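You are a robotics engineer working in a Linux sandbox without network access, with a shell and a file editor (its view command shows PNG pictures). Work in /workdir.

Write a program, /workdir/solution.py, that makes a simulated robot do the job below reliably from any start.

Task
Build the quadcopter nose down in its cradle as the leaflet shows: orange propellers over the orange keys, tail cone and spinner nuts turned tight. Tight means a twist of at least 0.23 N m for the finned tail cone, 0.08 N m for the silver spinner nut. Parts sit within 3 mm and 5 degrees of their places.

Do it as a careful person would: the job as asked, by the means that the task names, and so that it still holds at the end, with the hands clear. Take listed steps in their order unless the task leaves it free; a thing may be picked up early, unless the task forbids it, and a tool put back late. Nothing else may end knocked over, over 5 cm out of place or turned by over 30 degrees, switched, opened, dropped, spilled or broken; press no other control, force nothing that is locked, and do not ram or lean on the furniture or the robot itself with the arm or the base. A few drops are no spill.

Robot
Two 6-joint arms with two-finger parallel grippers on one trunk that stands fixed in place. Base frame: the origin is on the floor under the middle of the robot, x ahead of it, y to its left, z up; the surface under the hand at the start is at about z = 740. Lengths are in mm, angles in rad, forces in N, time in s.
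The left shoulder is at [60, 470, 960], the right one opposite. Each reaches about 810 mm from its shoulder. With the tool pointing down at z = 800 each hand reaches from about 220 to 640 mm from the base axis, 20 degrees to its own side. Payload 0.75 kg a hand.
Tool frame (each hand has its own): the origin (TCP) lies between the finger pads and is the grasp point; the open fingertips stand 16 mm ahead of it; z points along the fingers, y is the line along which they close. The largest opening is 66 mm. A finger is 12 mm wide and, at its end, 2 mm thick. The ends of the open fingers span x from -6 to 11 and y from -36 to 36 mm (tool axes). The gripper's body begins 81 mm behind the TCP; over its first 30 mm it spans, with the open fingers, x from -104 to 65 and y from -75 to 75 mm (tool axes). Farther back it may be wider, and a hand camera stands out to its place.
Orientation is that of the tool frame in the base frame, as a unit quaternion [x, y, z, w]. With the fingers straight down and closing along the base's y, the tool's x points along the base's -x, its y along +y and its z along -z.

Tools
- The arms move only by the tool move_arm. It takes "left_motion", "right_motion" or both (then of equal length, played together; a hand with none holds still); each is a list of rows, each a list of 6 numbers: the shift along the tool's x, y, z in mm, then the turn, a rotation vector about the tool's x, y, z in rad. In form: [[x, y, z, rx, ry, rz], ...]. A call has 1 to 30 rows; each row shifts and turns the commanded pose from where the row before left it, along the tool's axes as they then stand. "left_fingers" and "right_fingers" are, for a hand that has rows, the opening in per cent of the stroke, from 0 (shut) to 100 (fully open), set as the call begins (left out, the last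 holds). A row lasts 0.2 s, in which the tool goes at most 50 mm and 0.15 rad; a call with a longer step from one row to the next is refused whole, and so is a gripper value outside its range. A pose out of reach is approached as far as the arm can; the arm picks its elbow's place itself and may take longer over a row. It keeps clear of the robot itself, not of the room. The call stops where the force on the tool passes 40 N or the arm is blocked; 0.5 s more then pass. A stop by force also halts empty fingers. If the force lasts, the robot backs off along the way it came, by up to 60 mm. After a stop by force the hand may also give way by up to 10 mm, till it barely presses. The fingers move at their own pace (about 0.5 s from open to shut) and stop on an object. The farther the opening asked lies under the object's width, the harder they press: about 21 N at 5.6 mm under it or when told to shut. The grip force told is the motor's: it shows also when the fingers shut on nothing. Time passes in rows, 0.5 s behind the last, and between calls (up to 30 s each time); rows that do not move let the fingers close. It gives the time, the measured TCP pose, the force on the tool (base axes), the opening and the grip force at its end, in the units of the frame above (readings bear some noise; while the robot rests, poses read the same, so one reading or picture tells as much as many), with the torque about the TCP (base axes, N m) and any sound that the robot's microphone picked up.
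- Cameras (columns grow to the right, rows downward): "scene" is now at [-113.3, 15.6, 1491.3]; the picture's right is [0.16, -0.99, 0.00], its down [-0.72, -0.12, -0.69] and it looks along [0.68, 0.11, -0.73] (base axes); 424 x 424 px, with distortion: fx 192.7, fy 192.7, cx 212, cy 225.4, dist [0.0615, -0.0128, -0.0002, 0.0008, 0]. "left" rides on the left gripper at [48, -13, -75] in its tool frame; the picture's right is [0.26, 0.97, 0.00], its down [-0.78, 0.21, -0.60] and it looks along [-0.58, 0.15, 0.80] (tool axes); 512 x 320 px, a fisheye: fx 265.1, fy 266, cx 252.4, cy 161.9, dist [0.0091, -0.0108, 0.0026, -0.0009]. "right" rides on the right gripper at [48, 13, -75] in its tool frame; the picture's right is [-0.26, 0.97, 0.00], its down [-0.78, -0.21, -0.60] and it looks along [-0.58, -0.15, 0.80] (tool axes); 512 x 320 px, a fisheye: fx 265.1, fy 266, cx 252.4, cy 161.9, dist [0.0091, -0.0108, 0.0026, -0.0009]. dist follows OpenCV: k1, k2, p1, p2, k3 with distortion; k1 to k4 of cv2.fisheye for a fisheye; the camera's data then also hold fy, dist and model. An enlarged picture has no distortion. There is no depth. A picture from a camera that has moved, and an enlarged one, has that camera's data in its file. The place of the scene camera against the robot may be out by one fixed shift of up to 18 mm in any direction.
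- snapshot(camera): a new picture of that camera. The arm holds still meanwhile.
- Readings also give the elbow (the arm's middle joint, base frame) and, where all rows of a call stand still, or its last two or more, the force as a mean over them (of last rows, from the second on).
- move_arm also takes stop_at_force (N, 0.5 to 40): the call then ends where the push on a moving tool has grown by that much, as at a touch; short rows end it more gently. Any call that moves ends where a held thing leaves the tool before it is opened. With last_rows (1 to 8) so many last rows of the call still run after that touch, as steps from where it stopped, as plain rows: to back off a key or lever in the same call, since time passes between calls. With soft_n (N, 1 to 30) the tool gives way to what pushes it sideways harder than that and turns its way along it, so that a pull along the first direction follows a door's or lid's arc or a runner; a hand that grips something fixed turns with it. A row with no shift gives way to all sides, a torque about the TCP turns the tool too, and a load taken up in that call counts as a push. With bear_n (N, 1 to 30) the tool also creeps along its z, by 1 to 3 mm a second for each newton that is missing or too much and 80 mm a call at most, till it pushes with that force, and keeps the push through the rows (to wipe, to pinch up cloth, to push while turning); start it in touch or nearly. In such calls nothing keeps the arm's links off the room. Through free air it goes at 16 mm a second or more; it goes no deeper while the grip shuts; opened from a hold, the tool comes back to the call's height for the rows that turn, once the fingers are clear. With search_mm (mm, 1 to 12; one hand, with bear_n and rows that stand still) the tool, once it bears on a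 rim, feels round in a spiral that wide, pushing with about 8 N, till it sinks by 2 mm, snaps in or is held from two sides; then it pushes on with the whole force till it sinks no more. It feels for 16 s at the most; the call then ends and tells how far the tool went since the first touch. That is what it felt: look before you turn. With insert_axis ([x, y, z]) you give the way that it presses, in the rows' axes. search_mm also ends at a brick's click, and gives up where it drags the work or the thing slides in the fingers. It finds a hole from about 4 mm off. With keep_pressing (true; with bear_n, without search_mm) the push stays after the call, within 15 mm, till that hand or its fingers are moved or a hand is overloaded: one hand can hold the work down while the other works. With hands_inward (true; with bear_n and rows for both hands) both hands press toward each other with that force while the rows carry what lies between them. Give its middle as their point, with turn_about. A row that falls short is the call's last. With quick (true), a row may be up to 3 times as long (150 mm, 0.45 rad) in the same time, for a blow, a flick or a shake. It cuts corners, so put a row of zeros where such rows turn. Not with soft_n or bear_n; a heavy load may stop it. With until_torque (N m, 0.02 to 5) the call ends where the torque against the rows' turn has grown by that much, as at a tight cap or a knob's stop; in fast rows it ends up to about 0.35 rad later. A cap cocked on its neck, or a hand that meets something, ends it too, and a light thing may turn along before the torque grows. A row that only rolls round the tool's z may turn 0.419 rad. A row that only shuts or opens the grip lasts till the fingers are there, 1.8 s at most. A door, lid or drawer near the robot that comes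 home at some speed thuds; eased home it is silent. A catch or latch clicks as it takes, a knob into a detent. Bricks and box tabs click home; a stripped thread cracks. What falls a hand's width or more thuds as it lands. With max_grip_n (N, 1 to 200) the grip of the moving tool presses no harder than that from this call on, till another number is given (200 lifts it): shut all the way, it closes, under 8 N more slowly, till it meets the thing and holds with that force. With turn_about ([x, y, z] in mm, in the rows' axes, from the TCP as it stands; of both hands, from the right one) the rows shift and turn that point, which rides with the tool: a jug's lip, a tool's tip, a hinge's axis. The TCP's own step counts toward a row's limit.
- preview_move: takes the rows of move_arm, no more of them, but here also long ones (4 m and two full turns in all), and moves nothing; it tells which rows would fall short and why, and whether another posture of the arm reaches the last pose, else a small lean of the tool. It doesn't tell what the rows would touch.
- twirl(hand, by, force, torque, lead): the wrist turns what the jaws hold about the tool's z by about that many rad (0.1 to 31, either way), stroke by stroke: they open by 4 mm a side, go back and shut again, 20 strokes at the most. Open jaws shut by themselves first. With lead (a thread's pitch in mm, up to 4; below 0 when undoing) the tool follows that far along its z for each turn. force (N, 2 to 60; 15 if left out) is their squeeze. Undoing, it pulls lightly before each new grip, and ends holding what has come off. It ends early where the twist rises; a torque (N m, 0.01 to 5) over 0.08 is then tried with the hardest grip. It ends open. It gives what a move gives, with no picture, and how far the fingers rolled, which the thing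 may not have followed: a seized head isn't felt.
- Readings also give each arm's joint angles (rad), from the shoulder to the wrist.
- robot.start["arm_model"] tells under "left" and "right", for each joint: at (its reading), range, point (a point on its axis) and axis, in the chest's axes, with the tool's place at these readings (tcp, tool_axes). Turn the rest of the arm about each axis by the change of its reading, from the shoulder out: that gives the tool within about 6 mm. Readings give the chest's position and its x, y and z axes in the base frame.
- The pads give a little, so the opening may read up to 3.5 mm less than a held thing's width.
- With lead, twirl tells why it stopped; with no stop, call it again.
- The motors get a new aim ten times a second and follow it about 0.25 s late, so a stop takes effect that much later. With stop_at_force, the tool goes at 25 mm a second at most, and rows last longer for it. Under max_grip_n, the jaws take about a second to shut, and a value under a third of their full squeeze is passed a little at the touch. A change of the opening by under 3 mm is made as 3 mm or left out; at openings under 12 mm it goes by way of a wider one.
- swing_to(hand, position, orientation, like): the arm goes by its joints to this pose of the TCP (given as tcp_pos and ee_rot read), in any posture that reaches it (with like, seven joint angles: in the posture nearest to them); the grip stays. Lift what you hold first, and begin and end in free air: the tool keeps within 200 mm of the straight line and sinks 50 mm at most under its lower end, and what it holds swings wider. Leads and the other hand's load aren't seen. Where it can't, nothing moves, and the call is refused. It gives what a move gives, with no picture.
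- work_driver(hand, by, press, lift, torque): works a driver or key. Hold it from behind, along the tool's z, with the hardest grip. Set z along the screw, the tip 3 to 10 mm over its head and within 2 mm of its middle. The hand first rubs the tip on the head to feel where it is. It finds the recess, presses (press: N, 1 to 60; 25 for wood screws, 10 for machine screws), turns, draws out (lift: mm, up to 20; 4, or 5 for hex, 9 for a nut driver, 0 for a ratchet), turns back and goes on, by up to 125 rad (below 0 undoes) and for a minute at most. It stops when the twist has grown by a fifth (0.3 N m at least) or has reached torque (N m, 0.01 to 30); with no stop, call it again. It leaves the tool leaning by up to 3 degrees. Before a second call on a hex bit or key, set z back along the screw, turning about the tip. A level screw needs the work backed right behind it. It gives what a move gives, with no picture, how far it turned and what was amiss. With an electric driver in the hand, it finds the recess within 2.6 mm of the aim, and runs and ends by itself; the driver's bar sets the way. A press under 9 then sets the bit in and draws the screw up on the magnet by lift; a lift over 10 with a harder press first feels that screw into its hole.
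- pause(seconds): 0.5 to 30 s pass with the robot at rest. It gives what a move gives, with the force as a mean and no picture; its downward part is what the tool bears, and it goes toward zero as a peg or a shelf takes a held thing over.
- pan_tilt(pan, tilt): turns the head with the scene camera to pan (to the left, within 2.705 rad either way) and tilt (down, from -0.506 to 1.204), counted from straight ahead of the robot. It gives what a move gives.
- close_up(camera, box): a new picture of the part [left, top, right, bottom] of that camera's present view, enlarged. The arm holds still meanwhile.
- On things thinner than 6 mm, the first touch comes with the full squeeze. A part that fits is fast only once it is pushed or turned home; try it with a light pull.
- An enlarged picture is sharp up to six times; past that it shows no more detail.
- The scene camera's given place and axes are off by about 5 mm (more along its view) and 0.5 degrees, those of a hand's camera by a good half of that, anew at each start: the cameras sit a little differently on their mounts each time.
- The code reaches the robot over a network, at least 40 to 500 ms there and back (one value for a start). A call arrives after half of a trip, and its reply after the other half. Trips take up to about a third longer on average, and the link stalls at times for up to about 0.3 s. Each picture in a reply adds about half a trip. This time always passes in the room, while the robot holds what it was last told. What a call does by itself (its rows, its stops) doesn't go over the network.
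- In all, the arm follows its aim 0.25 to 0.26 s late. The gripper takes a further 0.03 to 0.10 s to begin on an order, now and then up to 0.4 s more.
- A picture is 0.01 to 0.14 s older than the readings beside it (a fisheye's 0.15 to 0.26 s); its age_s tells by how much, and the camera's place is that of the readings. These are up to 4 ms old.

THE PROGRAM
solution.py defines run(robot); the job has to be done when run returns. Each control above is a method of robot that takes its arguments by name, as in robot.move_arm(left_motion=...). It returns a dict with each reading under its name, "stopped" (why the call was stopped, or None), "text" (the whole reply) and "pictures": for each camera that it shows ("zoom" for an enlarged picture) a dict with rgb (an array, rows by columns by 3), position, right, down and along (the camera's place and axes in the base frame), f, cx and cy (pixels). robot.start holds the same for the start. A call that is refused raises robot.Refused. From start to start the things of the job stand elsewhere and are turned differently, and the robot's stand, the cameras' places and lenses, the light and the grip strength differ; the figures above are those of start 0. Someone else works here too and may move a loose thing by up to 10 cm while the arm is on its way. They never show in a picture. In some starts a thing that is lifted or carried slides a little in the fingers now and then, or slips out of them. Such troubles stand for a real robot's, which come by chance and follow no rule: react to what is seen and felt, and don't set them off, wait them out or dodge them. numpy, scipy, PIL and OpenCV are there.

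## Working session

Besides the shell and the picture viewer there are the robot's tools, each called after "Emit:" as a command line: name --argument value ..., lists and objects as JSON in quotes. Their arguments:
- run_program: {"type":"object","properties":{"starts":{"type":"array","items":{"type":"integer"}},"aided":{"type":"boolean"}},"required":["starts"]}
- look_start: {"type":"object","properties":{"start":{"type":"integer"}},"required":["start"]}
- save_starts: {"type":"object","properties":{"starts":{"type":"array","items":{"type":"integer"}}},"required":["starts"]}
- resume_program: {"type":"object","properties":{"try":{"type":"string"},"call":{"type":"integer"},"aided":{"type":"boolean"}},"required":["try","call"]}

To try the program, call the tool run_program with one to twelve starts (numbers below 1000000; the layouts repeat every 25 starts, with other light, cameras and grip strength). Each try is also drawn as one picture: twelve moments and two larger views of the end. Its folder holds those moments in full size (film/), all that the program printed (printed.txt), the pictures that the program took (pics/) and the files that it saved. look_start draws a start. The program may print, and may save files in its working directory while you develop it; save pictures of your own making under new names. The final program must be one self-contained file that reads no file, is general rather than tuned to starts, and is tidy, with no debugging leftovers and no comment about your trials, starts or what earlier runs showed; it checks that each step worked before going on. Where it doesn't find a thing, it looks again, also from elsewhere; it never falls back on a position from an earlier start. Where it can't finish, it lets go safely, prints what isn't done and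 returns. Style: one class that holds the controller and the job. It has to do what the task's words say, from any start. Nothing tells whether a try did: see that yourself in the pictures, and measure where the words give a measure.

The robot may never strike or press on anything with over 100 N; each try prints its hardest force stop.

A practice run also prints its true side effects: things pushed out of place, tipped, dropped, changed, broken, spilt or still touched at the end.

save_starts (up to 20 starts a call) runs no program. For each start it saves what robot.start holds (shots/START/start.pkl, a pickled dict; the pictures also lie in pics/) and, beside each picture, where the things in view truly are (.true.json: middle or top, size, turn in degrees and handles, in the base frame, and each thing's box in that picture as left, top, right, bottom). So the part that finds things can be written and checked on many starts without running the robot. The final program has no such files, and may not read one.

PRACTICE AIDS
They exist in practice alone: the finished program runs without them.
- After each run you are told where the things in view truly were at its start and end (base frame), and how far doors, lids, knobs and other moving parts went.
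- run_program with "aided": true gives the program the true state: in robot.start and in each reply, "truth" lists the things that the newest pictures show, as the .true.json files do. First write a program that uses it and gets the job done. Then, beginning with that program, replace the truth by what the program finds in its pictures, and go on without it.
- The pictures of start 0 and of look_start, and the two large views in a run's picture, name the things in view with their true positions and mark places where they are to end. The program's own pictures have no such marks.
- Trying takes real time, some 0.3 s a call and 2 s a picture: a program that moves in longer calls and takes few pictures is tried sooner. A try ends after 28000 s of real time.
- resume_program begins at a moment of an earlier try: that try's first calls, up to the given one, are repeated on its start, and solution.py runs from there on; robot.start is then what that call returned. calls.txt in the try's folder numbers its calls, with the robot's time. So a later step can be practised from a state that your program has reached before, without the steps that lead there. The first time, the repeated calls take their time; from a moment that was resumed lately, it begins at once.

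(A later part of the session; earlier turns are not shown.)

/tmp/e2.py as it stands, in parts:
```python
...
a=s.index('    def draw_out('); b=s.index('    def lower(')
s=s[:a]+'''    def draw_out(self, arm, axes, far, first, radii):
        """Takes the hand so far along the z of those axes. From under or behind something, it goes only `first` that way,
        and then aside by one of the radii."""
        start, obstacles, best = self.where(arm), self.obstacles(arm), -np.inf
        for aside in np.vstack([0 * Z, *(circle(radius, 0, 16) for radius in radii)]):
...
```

```bash
cd /workdir; cat src/f_zfind.py; cat src/f_see.py
```

```text
    # ---- finding

    def missing(self, kind):
        return STOCK[kind][0] - len(self.named(kind))

    @property
    def cradle(self):
        return next(iter(self.named("cradle")), None)

    def lying(self):
        """The parts that wait on the table."""
        return [thing for thing in self.things if thing.kind in PARTS and thing.parent is None and not thing.fitted]

    def middle(self, thing):
        return apply(self.where(thing), thing.shape.middle)

    def ground(self, spots, inset=0):
        """The spots (x, y), at the height of the table or of the plate that lies there."""
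        spots = np.c_[spots[:, :2], np.full(len(spots), TABLE)]
        for thing in self.things:
            if thing.kind in ("tray", "rack", "cradle"):
                plate, local = thing.shape.hulls[0], apply(inv(self.where(thing)), spots)
                spots[(np.abs(local[:, :2]) < plate.high[:2] - inset).all(1), 2] = TABLE + plate.high[2]
        return spots

    def weigh_down(self, thing):
        """Takes in that a part which lies about on the ground touches it."""
        T = self.where(thing)
        corners = apply(T, thing.shape.corners)
        heights = corners[:, 2] - self.ground(corners, 4)[:, 2]
        if heights.min() < 3:
            J = np.r_[T[2, :3], np.cross(thing.shape.corners[heights.argmin()], T[2, :3])] / 0.6
            self.absorb(self.table, thing, T, np.outer(J, J), -J * heights.min() / 0.6)

    def on_table(self, spots, inset=0):
        """Which spots are on the table, in whose middle part the cradle is fixed."""
        x, y = (spots[:, :2] - self.cradle.pose[:2, 3]).T
        return (x > inset - 275) & (np.abs(y) < 660 - inset)

    def overview(self, camera, low, high, zoom):
        """A top view of the table between two corners (x, y)."""
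        lens, size = camera.lens, np.array(camera.lens["rgb"].shape[1::-1])
        points = np.linspace(np.linspace(low, (low[0], high[1]), 9), np.linspace((high[0], low[1]), high, 9), 9)
        points = apply(inv(self.where(camera)), np.c_[points.reshape(-1, 2), np.full(81, TABLE)])
        pixels = lens_pixels(lens, points).clip(0, size)
        side = int(np.clip(size[0] * lens["f"] / (zoom * np.median(points[:, 2])), size[0] / 5, size[1]))
        starts = [np.linspace(a, b - side, int(np.ceil((b - a) / (0.94 * side))))
                  for a, b in zip(pixels.min(0), pixels.max(0) + 1)]
        tiles = [self.close_up(camera, corner, side) for corner in itertools.product(*starts)]
        return top_view(tiles, self.where(camera), low, high, zoom)

    def candidates(self, picture, kind):
        """The poses at which the kind matches the top view's unexplained edges best."""
        part, shape, (count, tint, share) = KINDS[kind], shape_of(*KINDS[kind].model), STOCK[kind]
        radius = shape.radius * picture.zoom
        level, window = int(np.clip(np.log2(radius / 5), 1, 3 + (radius > 100))), (int(1.5 * radius) + 4,) * 2
        spots = self.ground(table_spots(0.75 * 2 ** level / picture.zoom, 900 if kind in PARTS else 1000))
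        if kind in PARTS and self.cradle:
            spots = spots[self.on_table(spots, 10)]
        for place in (place for name, place in self.duds if name == kind):
            spots = spots[np.linalg.norm(spots[:, :2] - place[:2], axis=1) > 15]
        likely = ((cv2.blur(ridges(picture)[0], window) > 0.17 / radius) & picture.covered
                  & (cv2.blur(np.float32(picture.tints[tint]), window) > share / 7))
        found = []
        for down, rise in itertools.product(part.rests, (0, 12) if "propeller" in kind else (0,)):
            rest = shift(0, 0, rise) @ resting(kind, down)
            middles = project(picture, apply(inv(picture.told), spots + apply(rest, shape.middle)))
            i = np.flatnonzero(((middles > 0) & (middles < picture.size - 1)).all(1))
            scores, poses = sweep(picture, shape, rest, len(part.turns) if tuple(down[:2]) == (0, 0) else 1,
                                  spots[i[likely[tuple(middles[i].astype(int).T[::-1])]]], level, part.swivel)
            for _ in range((self.missing(kind) + 5) * bool(len(scores))):
                best = poses[scores.argmax()]
                found.append((scores.max(), best))
                apart = np.linalg.norm(apply(poses, shape.middle) - apply(best, shape.middle), axis=1)
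                apart += shape.radius * np.linalg.norm(poses[:, :3, 2] - best[:3, 2], axis=1)
                scores[apart < np.clip(shape.radius / 3, 9, 25)] = 0
        found.sort(key=lambda item: -item[0])
        return [T for score, T in found[:3 * count + 3] if score > max(0.12, 0.5 * found[0][0])]

    def try_pose(self, picture, kind, T, screens):
        """Fits the kind near a pose at which it rests; a part may also lean on something."""
        shape, best = shape_of(*KINDS[kind].model), None
        A, reach = adjoint(inv(T) @ pose(p=apply(T, shape.middle))), np.clip(shape.radius / 12, 2, 8)
        for rise, lean in ((1, 1), (6, 12)) if kind in PARTS else ((12, 0.5),):
            cov = A @ spread((reach, reach, rise), (lean, lean, 400 / (shape.radius + 10))) @ A.T
            fit = best_fit(picture, shape, inv(picture.told) @ T, cov, screens, self.rng)
            if fit and (best is None or fit.quality > best.quality + 0.04):
                best = fit
                fit.rest, fit.prior = T, A @ spread((50, 50, 6) if kind in PARTS else (50, 50, 0.8),
                                                    (8, 8, 40) if kind in PARTS else (0.15, 0.15, 40)) @ A.T
        return best

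    @staticmethod
    def rate(picture, kind, fit, screens):
        """How surely the kind is there: by its edges that nothing else explains, its tint, and plain surroundings."""
        shape, (_, tint, share) = shape_of(*KINDS[kind].model), STOCK[kind]
        edges, inside = visible_edges(picture, shape, fit.pose, screens), silhouette(picture, shape, fit.pose)
        if len(edges.index) < 12 or not inside.any():
            return 0
        fits = match_peaks(*edge_peaks(picture, edges, 3), np.zeros(len(edges.index)), 1.2)[1]
        fresh = ~picture.known[tuple(edges.pixels.round().astype(int).T[::-1])]
        shown = len(fits) / len(visible_edges(picture, shape, fit.pose, border=-1e4).index)
        around = picture.smooth[grown(inside, 10 * picture.zoom) & ~grown(inside, round(2.6 * picture.zoom)) & ~picture.known]
        plain = 1 if shape.radius > 20 or not len(around) else np.mean(
            np.linalg.norm(around - np.median(around, 0), axis=1) < 0.14 * np.median(around[:, 0]))
        fit.details = (fits.mean(), (fits * fresh).mean(), shown, picture.tints[tint][inside > 0].mean(), plain)  # DEV
        return ((fits * (0.3 + 0.7 * fresh)).mean() * min(1.3 * shown, 1) ** 0.5 * min(plain + 0.15, 1)
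                * min(picture.tints[tint][inside > 0].mean() / share, 1) ** 0.5)

    def scan(self, camera, low, high, zoom):
        """Adds those of the missing things that the camera sees between two corners (x, y) of the table."""
        picture = self.overview(camera, low, high, zoom)
        turn = inv(self.where(camera)) @ picture.told
        screens = [(shape, inv(picture.told) @ T, margin) for shape, T, margin in self.screens(camera)]
        for shape, T, _ in screens:
            explain(picture, shape, T)
        for kind in STOCK if camera is self.scene else PARTS:
            count = 0
            while self.missing(kind) not in (0, count):
                count = self.missing(kind)
                fits = list(filter(None, (self.try_pose(picture, kind, T, screens) for T in self.candidates(picture, kind))))
                while fits and self.missing(kind):
                    rates = [self.rate(picture, kind, fit, screens) for fit in fits]
                    fit = fits.pop(np.argmax(rates))
                    self.rated(picture, kind, fit, max(rates), sorted(rates)[:-1])  # DEV
                    if max(rates) < (0.3 if kind == "leaflet" else 0.48 if count == self.missing(kind) else 0.62):
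                        break
                    thing = self.add_thing(kind, fit.rest, fit.prior)
                    self.take_fit(camera, thing, turn @ fit.pose, fit, fit_noise(picture, thing.shape, fit.pose))
                    screens.append((thing.shape, fit.pose, 0.3))
                    explain(picture, thing.shape, fit.pose)
                    fit.taken = True  # DEV
        self.scanned(picture)  # DEV

    def rated(self, *details):   # DEV
        pass   # DEV

    def scanned(self, *details):   # DEV
        pass   # DEV

    def scan_table(self):
        for arm in self.arms:
            self.park(arm)
        self.scan(self.scene, (200, -790), (1130, 910), 1)

    def scan_round(self, arm, spot, reach):
        self.scan(arm.camera, spot[:2] - reach, spot[:2] + reach, 2 if reach > 80 else 3)

    def nearest_arm(self, spot):
        return min(self.arms, key=lambda arm: np.linalg.norm(spot - shoulder(arm.hand)))

    def make_way(self, arm, spot):
        if arm.held is None and np.linalg.norm(self.where(arm)[:3, 3] - spot) < 380:
            self.park(arm)

    def view(self, spot, targets, distance, unlike=(), dip=0.55):
        """Brings a hand's camera to see the targets, with the other arm out of the way. Gives its arm, or None."""
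        first = self.nearest_arm(spot)
        for arm in (first, self.other(first)):
            self.make_way(self.other(arm), spot)
            if arm.held is None and self.watch([arm], spot, targets, distance, unlike, dip):
                return arm
        return None

    def make_sure(self, thing):
        """Looks at a part from near by, and at the doubtful ones round it. A part that does not fit is sought anew."""
        spot, rays = self.middle(thing), []
        for _ in range(2):
            arm = self.view(spot, [thing], 130 + min(thing.shape.radius, 70), rays, 0.75)
            if arm is None:
                break
            rays.append(unit(spot - self.where(arm.camera)[:3, 3]))
            for each in sorted(self.lying(), key=lambda each: np.linalg.norm(self.middle(each) - spot)):
                if not each.sure and np.linalg.norm(self.middle(each) - self.where(arm.camera)[:3, 3]) < 300 or each is thing:
                    fit = self.look(arm.camera, each, slack=spread(3, 8), least=0.58)
                    each.sure = bool(fit) and fit.quality > 0.66 and fit.count > 70
                    if each.sure:
                        each.doubts = 0
                        self.weigh_down(each)
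            if thing.sure:
                return
            thing.doubts += 1
            self.things.remove(thing)
            for reach in (25 + 1.5 * thing.shape.radius, 130 + thing.shape.radius) * (thing.doubts < 6):
                count = len(self.things)
                self.scan_round(arm, spot, reach)
                for anew in (each for each in self.things[count:] if each.kind == thing.kind):
                    anew.doubts, anew.sure = thing.doubts, thing.doubts == 4
                    if np.linalg.norm(self.middle(anew) - spot) > 15:
                        anew.sure = False
                        self.duds.append((thing.kind, spot))
                    return
            self.things.append(thing)
        self.things.remove(thing)
        self.duds.append((thing.kind, spot))

    def take_stock(self):
        """Makes sure of all parts, and looks for missing ones: first where one was lost and where the scene camera is blind."""
        spots = self.ground(table_spots(20, 760)) + 8 * Z
        spots = spots[self.on_table(spots)]
        for thing in self.things:
            spots = spots[distances(thing.shape, apply(inv(self.where(thing)), spots), 5) > 3.5 * (thing.kind == "leaflet")]
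        far = np.linalg.norm(spots - self.middle(self.cradle), axis=1)
        odds = (1.1 - self.visible(self.scene, spots)) * np.exp(-(far / 450) ** 2)
        if self.hint is not None:
            odds += np.exp(-(np.linalg.norm(spots[:, :2] - self.hint[:2], axis=1) / 110) ** 2)
        for _ in range(16):
            for _ in range(40):
                if doubtful := [thing for thing in self.lying() if not thing.sure]:
                    self.make_sure(max(doubtful, key=lambda thing: self.middle(thing)[1]))
            if not any(map(self.missing, PARTS)):
                return
            near = cdist(spots, spots) < 100
            best = (near @ odds).argmax()
            targets = self.rng.choice(spots, 25, p=near[best] * odds / (near[best] @ odds))
            arm = self.view(targets.mean(0), [targets], 250, dip=0.92)
            odds[near[best]] *= 0.6
            if arm:
                self.scan_round(arm, spots[best], 170)
                odds[self.visible(arm.camera, spots) & (np.abs(spots - spots[best]) < 140).all(1)] *= 0.1
        self.duds = []

    def calibrate(self, arm):
        """Learns the errors of the arm's readings from views of the cradle."""
        rays, found = [], 0
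        for _ in range(12):
            spot = self.middle(self.cradle)
            if self.watch([arm], spot, [self.cradle], 200 if found else 300, rays[-3:]):
                rays.append(unit(spot - self.where(arm.camera)[:3, 3]))
                found += bool(self.look(arm.camera, self.cradle, least=0.6))
            if found == 5:
                return self.park(arm)
        raise Setback(f"the {arm.hand} camera does not see the cradle")

    def turn_head(self):
        """Points the scene camera a little elsewhere."""
        before = told_pose(self.scene.lens)
        self.call("pan_tilt", pan=self.rng.uniform(-0.2, 0.2), tilt=self.rng.uniform(0.75, 0.95))
        self.scene.lens = self.robot.snapshot(camera="scene")["pictures"]["scene"]
        self.scene.pose = self.scene.pose @ inv(before) @ told_pose(self.scene.lens)
        self.loosen(self.scene, spread(4, 0.4))

    def get_ready(self):
        for arm in self.arms:
            self.anchor(arm, lost=True)
        self.scan_table()
        for _ in range(3):
            if any(map(self.missing, ("cradle", "leaflet", "rack", "tray"))):
                self.turn_head()
                self.scan_table()
        if self.cradle is None:
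            raise Setback("the cradle is not found")
        for arm in self.arms:
            self.calibrate(arm)
        self.cradle.fitted = True
        self.take_stock()
        for thing in self.lying():
            if "propeller" in thing.kind and thing.pose[2, 3] > TABLE + 12:
                self.add_thing("post", pose(p=thing.pose[:3, 3]), spread(1, 0.1))
    # ---- seeing

    def bodies(self, arm, q=None, opening=None):
        """The (shape, pose) of the arm's fingers, palm, forearm and upper arm."""
        T, points, axes = chain(arm.hand, self.joints(arm) if q is None else q)
        return [(fingers_shape(round(max(arm.opening if opening is None else opening, 0))), T),
                (shape_of(palm_model, SIDE[arm.hand]), T),
                (shape_of(link_model, 290, 38), aim(points[2], points[3] - points[2], axes[1])),
                (shape_of(link_model, 330, 50), aim(points[1], points[2] - points[1], axes[1]))]

    def screens(self, camera, but=()):
        """The (shape, pose in the base frame, margin) of all that may hide something from the camera."""
        screens = [(thing.shape, self.where(thing), 0.3) for thing in self.things if thing not in but]
        screens.append((shape_of(stand_model), np.eye(4), 3.0))
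        for arm in (arm for arm in self.arms if arm not in but):
            fingers, *rest = self.bodies(arm)
            screens += [(*fingers, 1.2)] + [(*body, 3.0) for body in rest if camera is not arm.camera]
        return screens

    def close_up(self, camera, corner, side):
        corner = np.clip(corner, 0, np.subtract(camera.lens["rgb"].shape[1::-1], side)).astype(int)
        data = self.robot.close_up(camera=camera.name, box=[*corner.tolist(), *(corner + side).tolist()])["pictures"]["zoom"]
        rgb = np.minimum(data["rgb"] * camera.gains, 255 * camera.gains.min())
        picture = make_picture(dict(data, rgb=rgb.round().astype(np.uint8)))
        if camera.parent is not None:
            camera.parent.read = picture.told @ inv(camera.parent.mount)
        return picture

    def enlarge(self, camera, points, border=6):
        """An enlarged picture that holds the points, or None where they are out of view."""
        lens = camera.lens
        size = np.array(lens["rgb"].shape[1::-1])
        pixels = lens_pixels(lens, apply(inv(self.where(camera)), points))
        low, high = np.maximum(pixels.min(0) - border, 0), np.minimum(pixels.max(0) + border, size)
        if (high - low).min() < 2 * border:
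            return None
        side = int(np.clip((high - low).max(), size[0] / 6, size[1]))
        return self.close_up(camera, (low + high - side) / 2, side)

    def visible(self, camera, points, but=()):
        """Which of the points the camera can see."""
        C, lens = self.where(camera), camera.lens
        pixels = lens_pixels(lens, apply(inv(C), points))
        seen = ((pixels > 0) & (pixels < lens["rgb"].shape[1::-1])).all(1)
        for shape, T, _ in self.screens(camera, but):
            seen[seen] = ~hidden(apply(inv(T), points[seen]), apply(inv(T), C[:3, 3]), shape, -0.3)
        return seen

    def look(self, camera, *things, slack=None, least=0.45):
        """Fits each of the things to a new picture of it; the first may have moved by `slack`.

        Tells whether the first was found, or gives None if it could not be in view."""
        found = []
        for thing in things:
            points, fit = apply(self.where(thing), landmarks(thing.shape)), None
            points = points[self.visible(camera, points, [thing])]
            if len(points) >= 12:
                reach = 2.5 * np.sqrt(np.linalg.eigvalsh(self.doubt(camera, thing, thing.shape.middle))[-1]) + 2
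                reach += 0 if slack is None else min(np.sqrt(np.trace(slack[:3, :3])), 12)
                picture = self.enlarge(camera, (points[:, None] + reach * np.r_[np.eye(3), -np.eye(3)]).reshape(-1, 3))
                fit = picture and self.measure(picture, camera, thing, slack, least)
            found.append(fit)
            slack = None
        return found[0]

    def measure(self, picture, camera, thing, slack, least):
        """Fits one thing to the picture and takes the result in. It also tries whether the thing has moved."""
        expected, J = self.relation(camera, thing)
        cov, noise = J @ self.P @ J.T, fit_noise(picture, thing.shape, expected)
        to_camera = inv(self.where(camera))
        screens = [(shape, to_camera @ T, margin) for shape, T, margin in self.screens(camera, [thing])]
        fit = best_fit(picture, thing.shape, expected, cov + noise, screens, self.rng)
        if fit is None or fit.count < 25:
            return None
        if fit.quality < 0.8 and slack is not None:
            moved = best_fit(picture, thing.shape, expected, cov + noise + slack, screens, self.rng)
            if moved and moved.quality > fit.quality + 0.06 and moved.count > 0.6 * fit.count:
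                fit = moved
        self.seen(picture, camera, thing, expected, fit)
        if fit.quality < least:
            return False
        off = gap(expected, fit.pose)
        fit.surprise = off @ np.linalg.solve(cov + noise, off)
        if fit.surprise > 25:
            self.loosen(thing, 4 * np.outer(off, off) + (0 if slack is None else slack))
        self.take_fit(camera, thing, fit.pose, fit, noise)
        if KINDS[thing.kind].flip is not None and not thing.fitted:
            right = (label_test if thing.kind == "pack" else key_test)(picture, thing, fit.pose, screens)
            self.say('   oriented', thing.kind, right)  # DEV
            if right is not None:
                thing.oriented = min(thing.oriented + (1 if right else -1), 3)      # the views for it, less those against
                if thing.oriented < 0:
                    self.flip(thing)
        return fit

    def flip(self, thing):
        """Takes a thing whose outline is much the same two ways round to lie the other way."""
        T, block = KINDS[thing.kind].flip, thing.block
        thing.pose, self.P[block] = thing.pose @ T, adjoint(inv(T)) @ self.P[block]
        self.P[:, block] = self.P[:, block] @ adjoint(inv(T)).T
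        self.loosen(thing, spread(1.5, 3))
        thing.oriented = 0

    def take_fit(self, camera, thing, T, fit, noise):
        soften = np.linalg.inv(np.eye(6) + fit.information @ noise)
        self.absorb(camera, thing, T, soften @ fit.information, soften @ fit.pull)

    def seen(self, *details):   # DEV
        pass   # DEV

    def viewpoints(self, arm, spot, targets, distance, count=2000):
        """Clear postures from which the camera looks at the spot: their costs, their eyes, and the least share that is
        in view of the targets, which are things or sets of points."""
        rays = unit(self.rng.normal(size=(count, 3)) * (1, 1, 0.8))
        rays[:, 2] = -np.abs(rays[:, 2])
        ranges = distance * np.exp(self.rng.uniform(-0.2, 0.9, count))
        right = unit(np.cross(unit(spot - shoulder(arm.hand)) + 0.6 * self.rng.normal(size=(count, 3)) + Z, rays))
        eyes = spot - rays * ranges[:, None]
        cameras = pose(np.stack([right, np.cross(rays, right), rays], 2) @ rx(self.rng.uniform(-0.38, -0.15, count)), eyes)
        q = inverse(arm.hand, cameras @ inv(arm.mount))
        cost = self.strain(arm, q) + 2 * np.abs(np.log(ranges / distance)) + 0.35 * np.abs(q - self.joints(arm)).max(1)
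        order, margin = np.argsort(cost + self.rng.uniform(0, 1, count))[:np.isfinite(cost).sum()], self.margin(arm) + 5
        for i in (order[:160], order):
            i = i[self.clearance(arm, q[i], self.obstacles(arm), margin, STROKE) >= margin]
            i = i[self.apart(arm, q[i], [self.joints(self.other(arm)), *self.other(arm).way])][:120]
            if len(i) > 15:
                break
        shares = []
        for target in targets:
            points, but = target, [arm]
            if isinstance(target, SimpleNamespace):
                points, but = apply(self.where(target), landmarks(target.shape)), [arm, target]
                for thing in self.things:
                    if thing is not target and thing.fitted:
                        points = points[distances(thing.shape, apply(inv(self.where(thing)), points), 1) > -0.3]
                points = points[np.argsort(np.linalg.norm(points - spot, axis=1))[:60:3]]
            local = apply(inv(cameras[i]), points).reshape(-1, 3)
            pixels = lens_pixels(arm.camera.lens, local)
            seen = ((pixels > 0) & (pixels < arm.camera.lens["rgb"].shape[1::-1])).all(1)
            seen &= ~hidden(apply(arm.mount, local), arm.mount[:3, 3], fingers_shape(round(STROKE)), 2.0)
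            sources, sinks = np.tile(points, (len(i), 1)), np.repeat(eyes[i], len(points), 0)
            for shape, T, _ in self.screens(arm.camera, but):
                seen &= ~hidden(apply(inv(T), sources), apply(inv(T), sinks), shape, -0.3)
            shares.append(seen.reshape(len(i), len(points)).sum(1) / max(len(points), 1))
        return q[i], cost[i], eyes[i], np.min(shares, axis=0)

    def watch(self, arms, spot, targets, distance, unlike=(), dip=0.55):
        """Brings a camera to see the targets at the spot, along a ray unlike the given ones. Gives its arm, or None."""
        choices = []
        for arm in arms:
            q, cost, eyes, shares = self.viewpoints(arm, spot, targets, distance)
            rays = unit(spot - eyes)
            cost += 1.5 * np.abs(rays[:, 2] + dip) - 2.5 * np.log(shares + 0.01)
            for ray in unlike:
                cost += 3 * (rays @ ray) ** 4
            choices += [(cost[i], arm, q[i]) for i in np.argsort(cost)[:3] if shares[i] > 0.2]
        for _, arm, q in sorted(choices, key=lambda choice: choice[0]):
            if self.travel(arm, q, STROKE):
                return arm
        return None

    def inspect(self, thing, arms, base=None, within=1.0, point=None, slack=None, dip=0.55):
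        """Looks at the thing from ever new sides, till a point of it is known that well, on its own or against
        `base`, and a view has borne out those before. Tells whether it was found; None if it never was in view."""
        point = thing.shape.middle if point is None else point
        things, rays, fits = [thing] + [base] * (base in self.things), [], []
        while len(rays) < 4 and fits.count(False) < 2:
            spot = apply(self.where(thing), point)
            arm = self.watch(arms, spot, things, 105 + min(thing.shape.radius, 70), rays, dip)
            if arm is None:
                break
            rays.append(unit(spot - self.where(arm.camera)[:3, 3]))
            fits.append(fit := self.look(arm.camera, *things, slack=slack))
            if (fit and fit.surprise < 14 and fit.quality > 0.6 and thing.oriented
                    and np.linalg.eigvalsh(self.doubt(base or arm, thing, point))[-1] < within ** 2):
                break
        return any(fits) if any(fits) or False in fits else None
```

```bash
cd /workdir; python3 - <<'E'
import cv2,numpy as np
ims=[cv2.imread(f'runs/059_start238/fits/{n}.jpg') for n in (516,517,520,524,525,527,528,535)]
ims=[cv2.resize(i,(480,int(480*i.shape[0]/i.shape[1]))) for i in ims]
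ims=[cv2.copyMakeBorder(i,0,max(0,480-i.shape[0]),0,0,0)[:480] for i in ims]
cv2.imwrite('v/a.png',np.vstack([np.hstack(ims[:4]),np.hstack(ims[4:])]))
E
```

```text
(no output)
```

View /workdir/v/a.png

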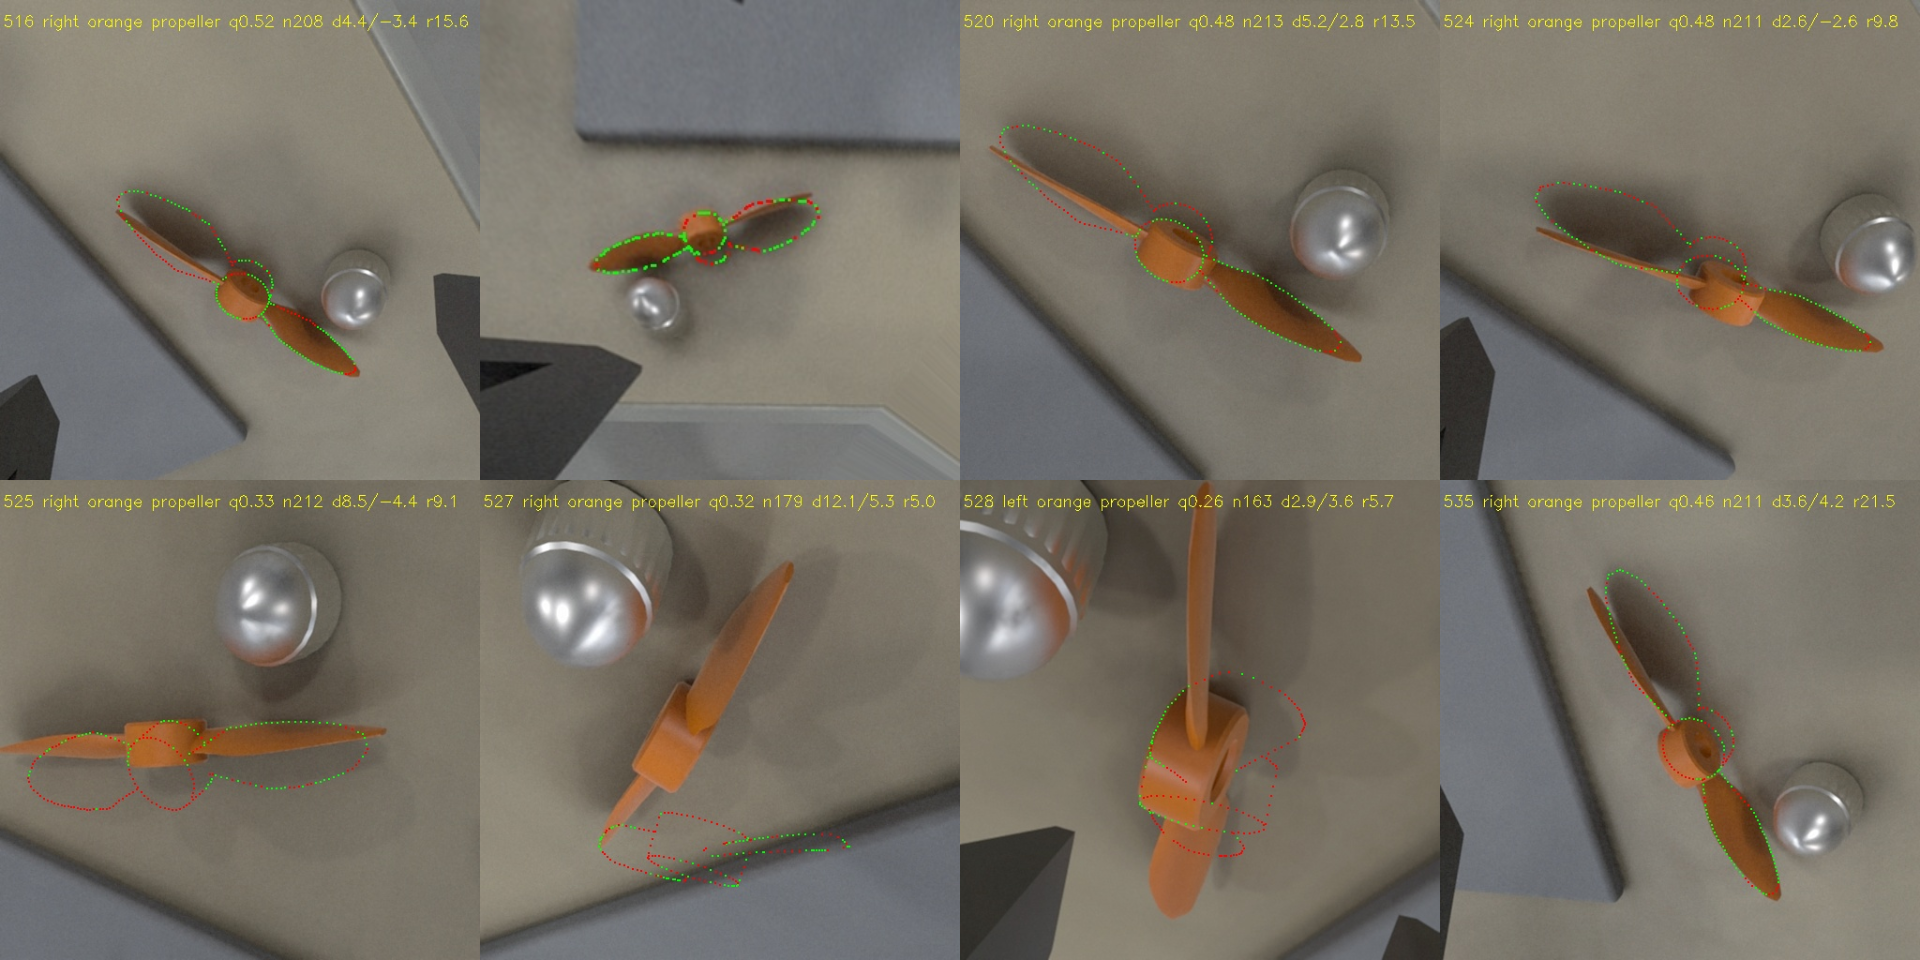

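```bash
cd /workdir; cat src/k_screw.py; cat runs/059_start218/printed.txt runs/059_start246/printed.txt | cut -c1-200
```

```text
    # ---- turning

    def swing(self, arm, T, track, start, end, wait=0, drift=0 * Z, **options):
        """Swings the tool round the axis of T from one heading of a track to another, after `wait` rows for the fingers."""
        shares = np.r_[np.zeros(wait), eased(np.linalg.norm(gap(track(start), track(end))[3:]) / 0.12)]
        tools = pose(p=np.outer(shares, drift)) @ T @ track(start + (end - start) * shares)
        path = inverse(arm.hand, tools @ inv(arm.pose))
        if (np.isinf(self.strain(arm, path, GIVE + 0.03)).any()
                or np.abs(np.diff(path, axis=0, prepend=[self.joints(arm)])).max() > 1):
            raise Setback(f"the {arm.hand} arm does not reach")
        return self.follow(arm, path, **options)

    def twist_in(self, reply, arm, T):
        """The twist that the wrist feels about the upright axis through T."""
        lever = (self.where(arm) - T)[:3, 3] / 1000
        return (reply[arm.hand + "_wrist_torque"] + np.cross(lever, reply[arm.hand + "_ft_force"]))[2]

    @staticmethod
    def thread_left(seat):
        """By how much the part has yet to be turned till it is home."""
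        return 2 * np.pi * KINDS[seat.kind].drop / KINDS[seat.kind].pitch - seat.turned

    def first_turn(self, arm, seat):
        """Starts the held part on its thread."""
        self.park(self.other(arm))
        T, headings = self.seat_pose(seat), np.arange(0, -0.75, -0.1)
        grasp = inv(T) @ self.where(arm)
        costs = self.hold_costs(arm, T @ pose(rz(headings)) @ grasp, round(arm.grip_width), 0, self.obstacles(but=[arm.held]))
        end = headings[max((np.maximum.accumulate(costs[1:]) < 5).sum(), int(np.isfinite(costs[1])))]
        self.swing(arm, T @ shift(0, 0, end * KINDS[seat.kind].pitch / (2 * np.pi) - 0.7), about_z(grasp), 0, end, free=False)

    def twist_cone(self, seat):
        """Grips the cone between its fins and turns it on. Gives the twist at which it stayed behind the hand, or 0."""
        thing, grasps, lead = seat.part, grasps_of("cone"), KINDS["cone"].pitch / (2 * np.pi)
        left = max(self.thread_left(seat), 0)
        angles = np.arange(0, left + 0.45, 0.13)[:16]
        holds = self.options(thing, self.where(thing) @ pose(rz(-angles)), self.obstacles(but=[thing]), 0, 15)
        costs = np.maximum.accumulate(holds, axis=1) + np.where(grasps.costs < LOOSE, grasps.costs, np.inf)
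        worth = (5 * angles - 20 * (angles < 0.2))[:, None, None] - costs - self.rng.uniform(0, self.setbacks, costs.shape)
        if np.isinf(worth.max()):
            raise Setback("no hand can turn the cone")
        side, last, turn, number = np.unravel_index(worth.argmax(), worth.shape)
        arm, angle, behind, twist = self.arms[side], 0, 0, 0
        self.park(self.other(arm))
        self.grip(arm, thing, turn, number)
        self.shaken(thing)
        self.look(arm.camera, thing, self.base(seat))
        T, before = self.seat_pose(seat), self.where(thing)
        grasp = inv(T) @ self.where(arm)
        while angle < angles[last] and behind < 0.06:
            by = min(max(left - 0.17 - angle, 0.05), angles[last] - angle + 0.01)
            axis = T @ shift(0, 0, -lead * min(angle + by, left))
            twist = self.twist_in(self.swing(arm, axis, about_z(grasp), -angle, -angle - by, free=False), arm, axis)
            angle += by
            thing.pose = thing.pose @ pose(rz(-by), (0, 0, -lead * by))
            self.loosen(thing, spread(0.3, (0.3, 0.3, 2 + 10 * by)))
            self.shaken(self.base(seat))
            if not self.look(arm.camera, thing, slack=spread(1, (1, 1, 10))):
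                break
            behind = wrap(angle + gap(before, self.where(thing))[5])
            self.say(f'   twist {57.3 * angle:.1f} behind {57.3 * behind:.1f}', self.last[arm.hand + '_wrist_torque'], arm.opening, f'{twist:.2f}')  # DEV
        self.set_fingers(arm, STROKE)
        self.back_off(arm)
        return twist if behind >= 0.06 else 0

    def screw_cone(self, seat):
        """Turns the cone till it stops, and sees that it is down and has come to the end of its thread."""
        twist = 0
        for tried in range(10):
            height = self.gauge(seat, 0.3).height
            seat.turned = -gap(self.seat_pose(seat), self.where(seat.part))[5]
            if twist > CONE_TWIST + TWIST_NOISE and height < 2 and self.thread_left(seat) < 0.1 * tried:
                print(f"The cone is tight, at {twist:.2f} N m.")
                return
            if height > KINDS["cone"].drop + 2:
                self.press(seat)
            else:
                twist = self.twist_cone(seat)
        raise Setback("the cone does not get tight")

    def ease(self, arm, tools, obstacles):
        """How well, from 0 to 1, the arm can take its open fingers through each of these successive poses."""
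        q = inverse(arm.hand, tools)
        eases = (np.isfinite(self.strain(arm, q)) * (np.abs(np.gradient(q, axis=0)).max(1) < 0.25)
                 * np.interp(q[:, 2] - arm.errors[2] - STRETCHED, (0, 0.01, 0.12, 0.3), (0, 0.15, 0.6, 1)))
        spare = self.clearance(arm, q[eases > 0], obstacles, 8, NUT_OPENING)
        eases[eases > 0] *= np.interp(spare, (1, 3, 8), (0, 0.15, 1)) ** (1 + 0.2 * self.setbacks)
        return eases

    def best_arc(self, seat, but=(), ghosts=()):
        """The hand, the track and the range of headings that turn a nut best in one stroke, what that is worth,
        and a heading in that range at which the hand can come and go."""
        T, best, pace = self.seat_pose(seat, 1), SimpleNamespace(worth=0), np.radians(2.5)
        obstacles = self.obstacles(but=[*but, *(each.part for each in self.seats if each.on is seat.on)], ghosts=ghosts)
        lengths = np.arange(64)
        runs = (np.arange(144)[:, None] + lengths) % 144

        @functools.cache
        def all_round(side, tilt, roll):
            return self.ease(self.arms[side], T @ nut_grasps(pace * np.arange(144), tilt, roll), obstacles)

        for (tilt, rock, roll), (side, arm) in itertools.product(NUT_HOLDS, enumerate(self.arms)):
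            if (rock or roll) and best.worth > 0.3:
                break
            turns = pace * lengths + np.radians(2 * roll) * np.cos(np.radians(tilt))
            gains = (np.maximum(turns - NUT_SLACK, turns / 20) * (1 - abs(tilt) / 190) * (1 - abs(rock) / 70 - roll / 30)
                     * self.rng.uniform(0.9 ** self.setbacks, 1) * (lengths > 1))
            last, middle, first = eases = [all_round(side, tilt + k * rock, -k * roll) for k in (-1, 0, 1)]
            hopes = gains * np.min([np.minimum.accumulate(np.max(eases, 0)[runs], 1), last[runs[:, 0 * lengths]],
                                    middle[runs[:, lengths // 2]], first[runs]], axis=0)
            for end, length in zip(*np.unravel_index(np.argsort(-hopes, axis=None)[:8], hopes.shape)):
                if hopes[end, length] <= best.worth:
                    break
                headings = pace * np.arange(end, end + length + 1)
                track = nut_track(headings[0], pace * length, tilt, rock, roll)
                worth = gains[length] * self.ease(arm, T @ track(headings), obstacles).min()
                backed = inverse(arm.hand, T @ track(headings) @ shift(0, 0, -28))
                spare, strain = self.clearance(arm, backed, obstacles, 14, NUT_OPENING), self.strain(arm, backed)
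                merits = np.where(spare > 1, spare - 3 * strain, -np.inf)
                if worth > best.worth and np.isfinite(merits.max()):
                    best = SimpleNamespace(worth=worth, arm=arm, track=track, start=headings[-1], end=headings[0],
                                           gate=headings[merits.argmax()])
                    best.hold = tilt, rock, roll  # DEV
        return best

    def spin_costs(self, thing, seat):
        """What each way round of the part costs later on: the cone's fins may leave little room at the farthest nut."""
        part = KINDS[seat.kind]
        if seat.kind != "cone":
            return np.zeros(len(part.spins))
        nut = max((each for each in self.seats if each.kind == "nut"), key=self.remoteness)
        poses = self.seat_pose(seat) @ part.spins[:len(part.spins) // len(part.turns)]
        costs = np.array([0.4 / max(self.best_arc(nut, [thing], [(thing.shape, T)]).worth, 0.03) for T in poses])
        self.say('spin costs', costs)  # DEV
        return np.tile(costs - costs.min(), len(part.turns))

    def nut_axis(self, seat):
        """Where the nut should stand by the count of its turns."""
        return self.seat_pose(seat, KINDS["nut"].pitch / (2 * np.pi) * max(self.thread_left(seat), 0))

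    def wind_back(self, seat, arc, length):
        """Takes the open fingers back round the nut, to begin a stroke of at most that length; gives where it may end."""
        arm, nut, wing, headings = arc.arm, seat.part, self.base(seat), np.linspace(arc.end, arc.start, 30)
        elbows = inverse(arm.hand, self.nut_axis(seat) @ arc.track(headings))[:, 2] - arm.errors[2]
        headings = headings[elbows > STRETCHED - 0.03]
        if len(headings) < 10:
            raise Setback(f"the {arm.hand} arm does not reach")
        start = min(headings[0] + length, headings[-1])
        self.swing(arm, self.nut_axis(seat), arc.track, arc.heading, start, 2, opening=NUT_OPENING)
        arc.heading = start
        if len(arc.rises) % 3 == 0:
            self.reset(nut, wing, inv(self.where(wing)) @ self.nut_axis(seat), spread((0.2, 0.2, 0.7), (1, 1, 0.1)))
            self.shaken(wing)
            if [self.look(arm.camera, each) for each in (wing, nut)] == [False, False]:
                raise Setback("the nut is not seen on its motor")
        self.settle(arm, self.nut_axis(seat) @ arc.track(start), (PAD_X, 0, 13), 1.6)
        return headings[0]

    def stroke(self, seat, arc, length, opening=0, marks=1):
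        """Makes one stroke with the fingers shut, or with that opening; it also draws the craft to the middle of its play.

        Gives the twist about the nut's axis that the wrist feels at so many marks on the way."""
        arm, end = arc.arm, self.wind_back(seat, arc, length)
        T, before, twists = self.nut_axis(seat), self.where(arm), []
        drift = (np.clip((self.ideal_pose(seat) - self.seat_pose(seat))[:3, 3] / 2, -1.5, 1.5) - 0.5 * Z) / marks
        for k, mark in enumerate(np.linspace(arc.heading, end, marks + 1)[1:]):
            reply = self.swing(arm, pose(p=k * drift - 0.7 * Z) @ T, arc.track, arc.heading, mark, 3 * (k == 0), drift,
                               opening=opening, free=False)
            arc.heading = mark
            twists.append(self.twist_in(reply, arm, T))
            self.say(f'   {"stroke" if marks == 1 else "mark"} {57.3 * self.thread_left(seat):.0f}', (self.where(arm) - T @ arc.track(mark))[:3, 3], arm.opening, reply[arm.hand + '_wrist_torque'], self.spied('nut', self.middle(seat.part)), f'twist {twists[-1]:.2f}', reply[arm.hand + '_ft_force'])  # DEV
        arc.rises.append((self.where(arm) - T @ arc.track(end))[2, 3])
        if min(arc.rises[-2:]) > 6:
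            raise Setback(f"the {arm.hand} hand is kept from the nut")
        if not opening:
            if not 11.5 < arm.opening < 18:
                raise Setback("the fingers missed the nut")
            turn = np.angle(complex(*before[:2, 1]) / complex(*self.where(arm)[:2, 1]))
            seat.turned += max(turn - NUT_SLACK / 2 * (turn < 0.4), 0.05)
        return twists

    def feel_nut(self, seat, arc):
        """The twist that the nut takes. The fingers slide round a tight one, and it bears most before they pass a corner;
        strokes with open fingers show what the joints' friction adds to the reading."""
        idle = np.mean([self.stroke(seat, arc, 0.9, NUT_OPENING, 4) for _ in range(2)], axis=0)
        twists = np.mean([self.stroke(seat, arc, 0.9, 0, 4) for _ in range(3)], axis=0) - idle
        self.say('feel', twists, 'idle', idle)  # DEV
        return twists.max()

    def tightness(self, seat, arc):
        """The twist that the nut takes if it is surely tight, else 0. A reading with little to spare has to be borne out."""
        twist = self.feel_nut(seat, arc)
        if TWIST_NOISE < twist - NUT_TWIST < 3 * TWIST_NOISE:
            twist = self.feel_nut(seat, arc)
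        return twist if twist - NUT_TWIST > TWIST_NOISE else 0

    def twist_nut(self, seat):
        """Runs the nut down its thread and on, by a turn at most. Gives the twist at which it is tight, or 0."""
        arc = self.best_arc(seat)
        if not arc.worth:
            raise Setback("no hand can turn the nut")
        arm, arc.heading, arc.rises = arc.arm, arc.gate, [0] * 3
        self.say('arc', arm.hand, arc.hold, np.degrees([arc.start, arc.end, arc.gate]), np.degrees(seat.turned), arc.worth)  # DEV
        self.park(self.other(arm))
        self.reach(arm, self.nut_axis(seat) @ arc.track(arc.gate) @ shift(0, 0, -28), NUT_OPENING)
        self.look(arm.camera, self.base(seat), seat.part)
        self.slide(arm, self.nut_axis(seat) @ arc.track(arc.gate))
        goal, twists, felt, twist = min(self.thread_left(seat), 0) - 2 * np.pi, [], 0, 0
        while not twist and self.thread_left(seat) > goal:
            twists += self.stroke(seat, arc, max(self.thread_left(seat) - 1, 0.9))
            self.setbacks *= len(twists) != 8
            harder = min(twists[-2:]) > np.median(twists) + 0.06
            if len(twists) > felt + 3 and self.thread_left(seat) < (5 * np.pi if harder else -0.3):
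                felt, twist = len(twists), self.tightness(seat, arc)
        self.swing(arm, self.nut_axis(seat), arc.track, arc.heading, arc.gate, 2, opening=NUT_OPENING)
        self.back_off(arm, 28)
        return twist

    def screw_nut(self, seat):
        """Turns the nut till it is seen to be down and felt to be tight, or has stayed behind the fingers for three turns.

        Its height keeps the count of its turns right."""
        part, twist = KINDS["nut"], 0
        for _ in range(10):
            height = self.gauge(seat, 0.25).height
            if height < 1.5 and (twist or self.thread_left(seat) < -6 * np.pi):
                print(f"A nut is tight, at {twist:.2f} N m." if twist else "A nut is down and turns no farther.")
                return
            seen = 2 * np.pi * (part.drop + 0.4 - height) / part.pitch
            seat.turned = np.clip(seat.turned, seen - 2 * np.pi, np.inf if height < 1.5 else seen + np.pi)
            twist = self.twist_nut(seat)
        raise Setback("the nut does not get tight")

    def spied(self, *details):   # DEV
        pass   # DEV
Setback: the fuselage has slipped out.
Setback: the left arm does not reach.
Setback: the left arm does not reach.
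Setback: the left arm does not reach.
Setback: the cone has moved.
The cone is tight, at 0.60 N m.
Setback: the right arm was stopped: stopped in row 4 (right hand): the arm was blocked; the commanded pose is now the measured one.
Setback: the right arm was stopped: stopped in row 4 (right hand): the arm was blocked; the commanded pose is now the measured one.
Setback: the orange propeller jams.
Setback: the orange propeller is not where it was.
Setback: the left hand is kept from the nut.
Setback: the left hand is kept from the nut.
A nut is down and turns no farther.
A nut is tight, at 0.18 N m.
A nut is tight, at 0.20 N m.
A nut is tight, at 0.21 N m.
The quadcopter is built.
Setback: the wing is not in its seat.
Setback: the fingers do not come round the wing.
Setback: the fingers do not come round the wing.
The cone is tight, at 1.95 N m.
Setback: the right arm was stopped: stopped in row 5 (right hand): the held thing left the tool; the commanded pose is now the measured one.
Setback: the left arm does not reach.
Setback: the left arm was stopped: stopped in row 7 (left hand): the held thing left the tool; the commanded pose is now the measured one.
Setback: the left arm was stopped: stopped in row 6 (left hand): the held thing left the tool; the commanded pose is now the measured one.
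Setback: the left arm was stopped: stopped in row 9 (left hand): the held thing left the tool; the commanded pose is now the measured one.
Setback: the fingers missed the nut.
Setback: the left arm was stopped: stopped in row 9 (left hand): the held thing left the tool; the commanded pose is now the measured one.
A nut is down and turns no farther.
A nut is tight, at 0.23 N m.
Setback: the right arm does not reach.
A nut is tight, at 0.24 N m.
A nut is tight, at 0.19 N m.
The quadcopter is built.
```

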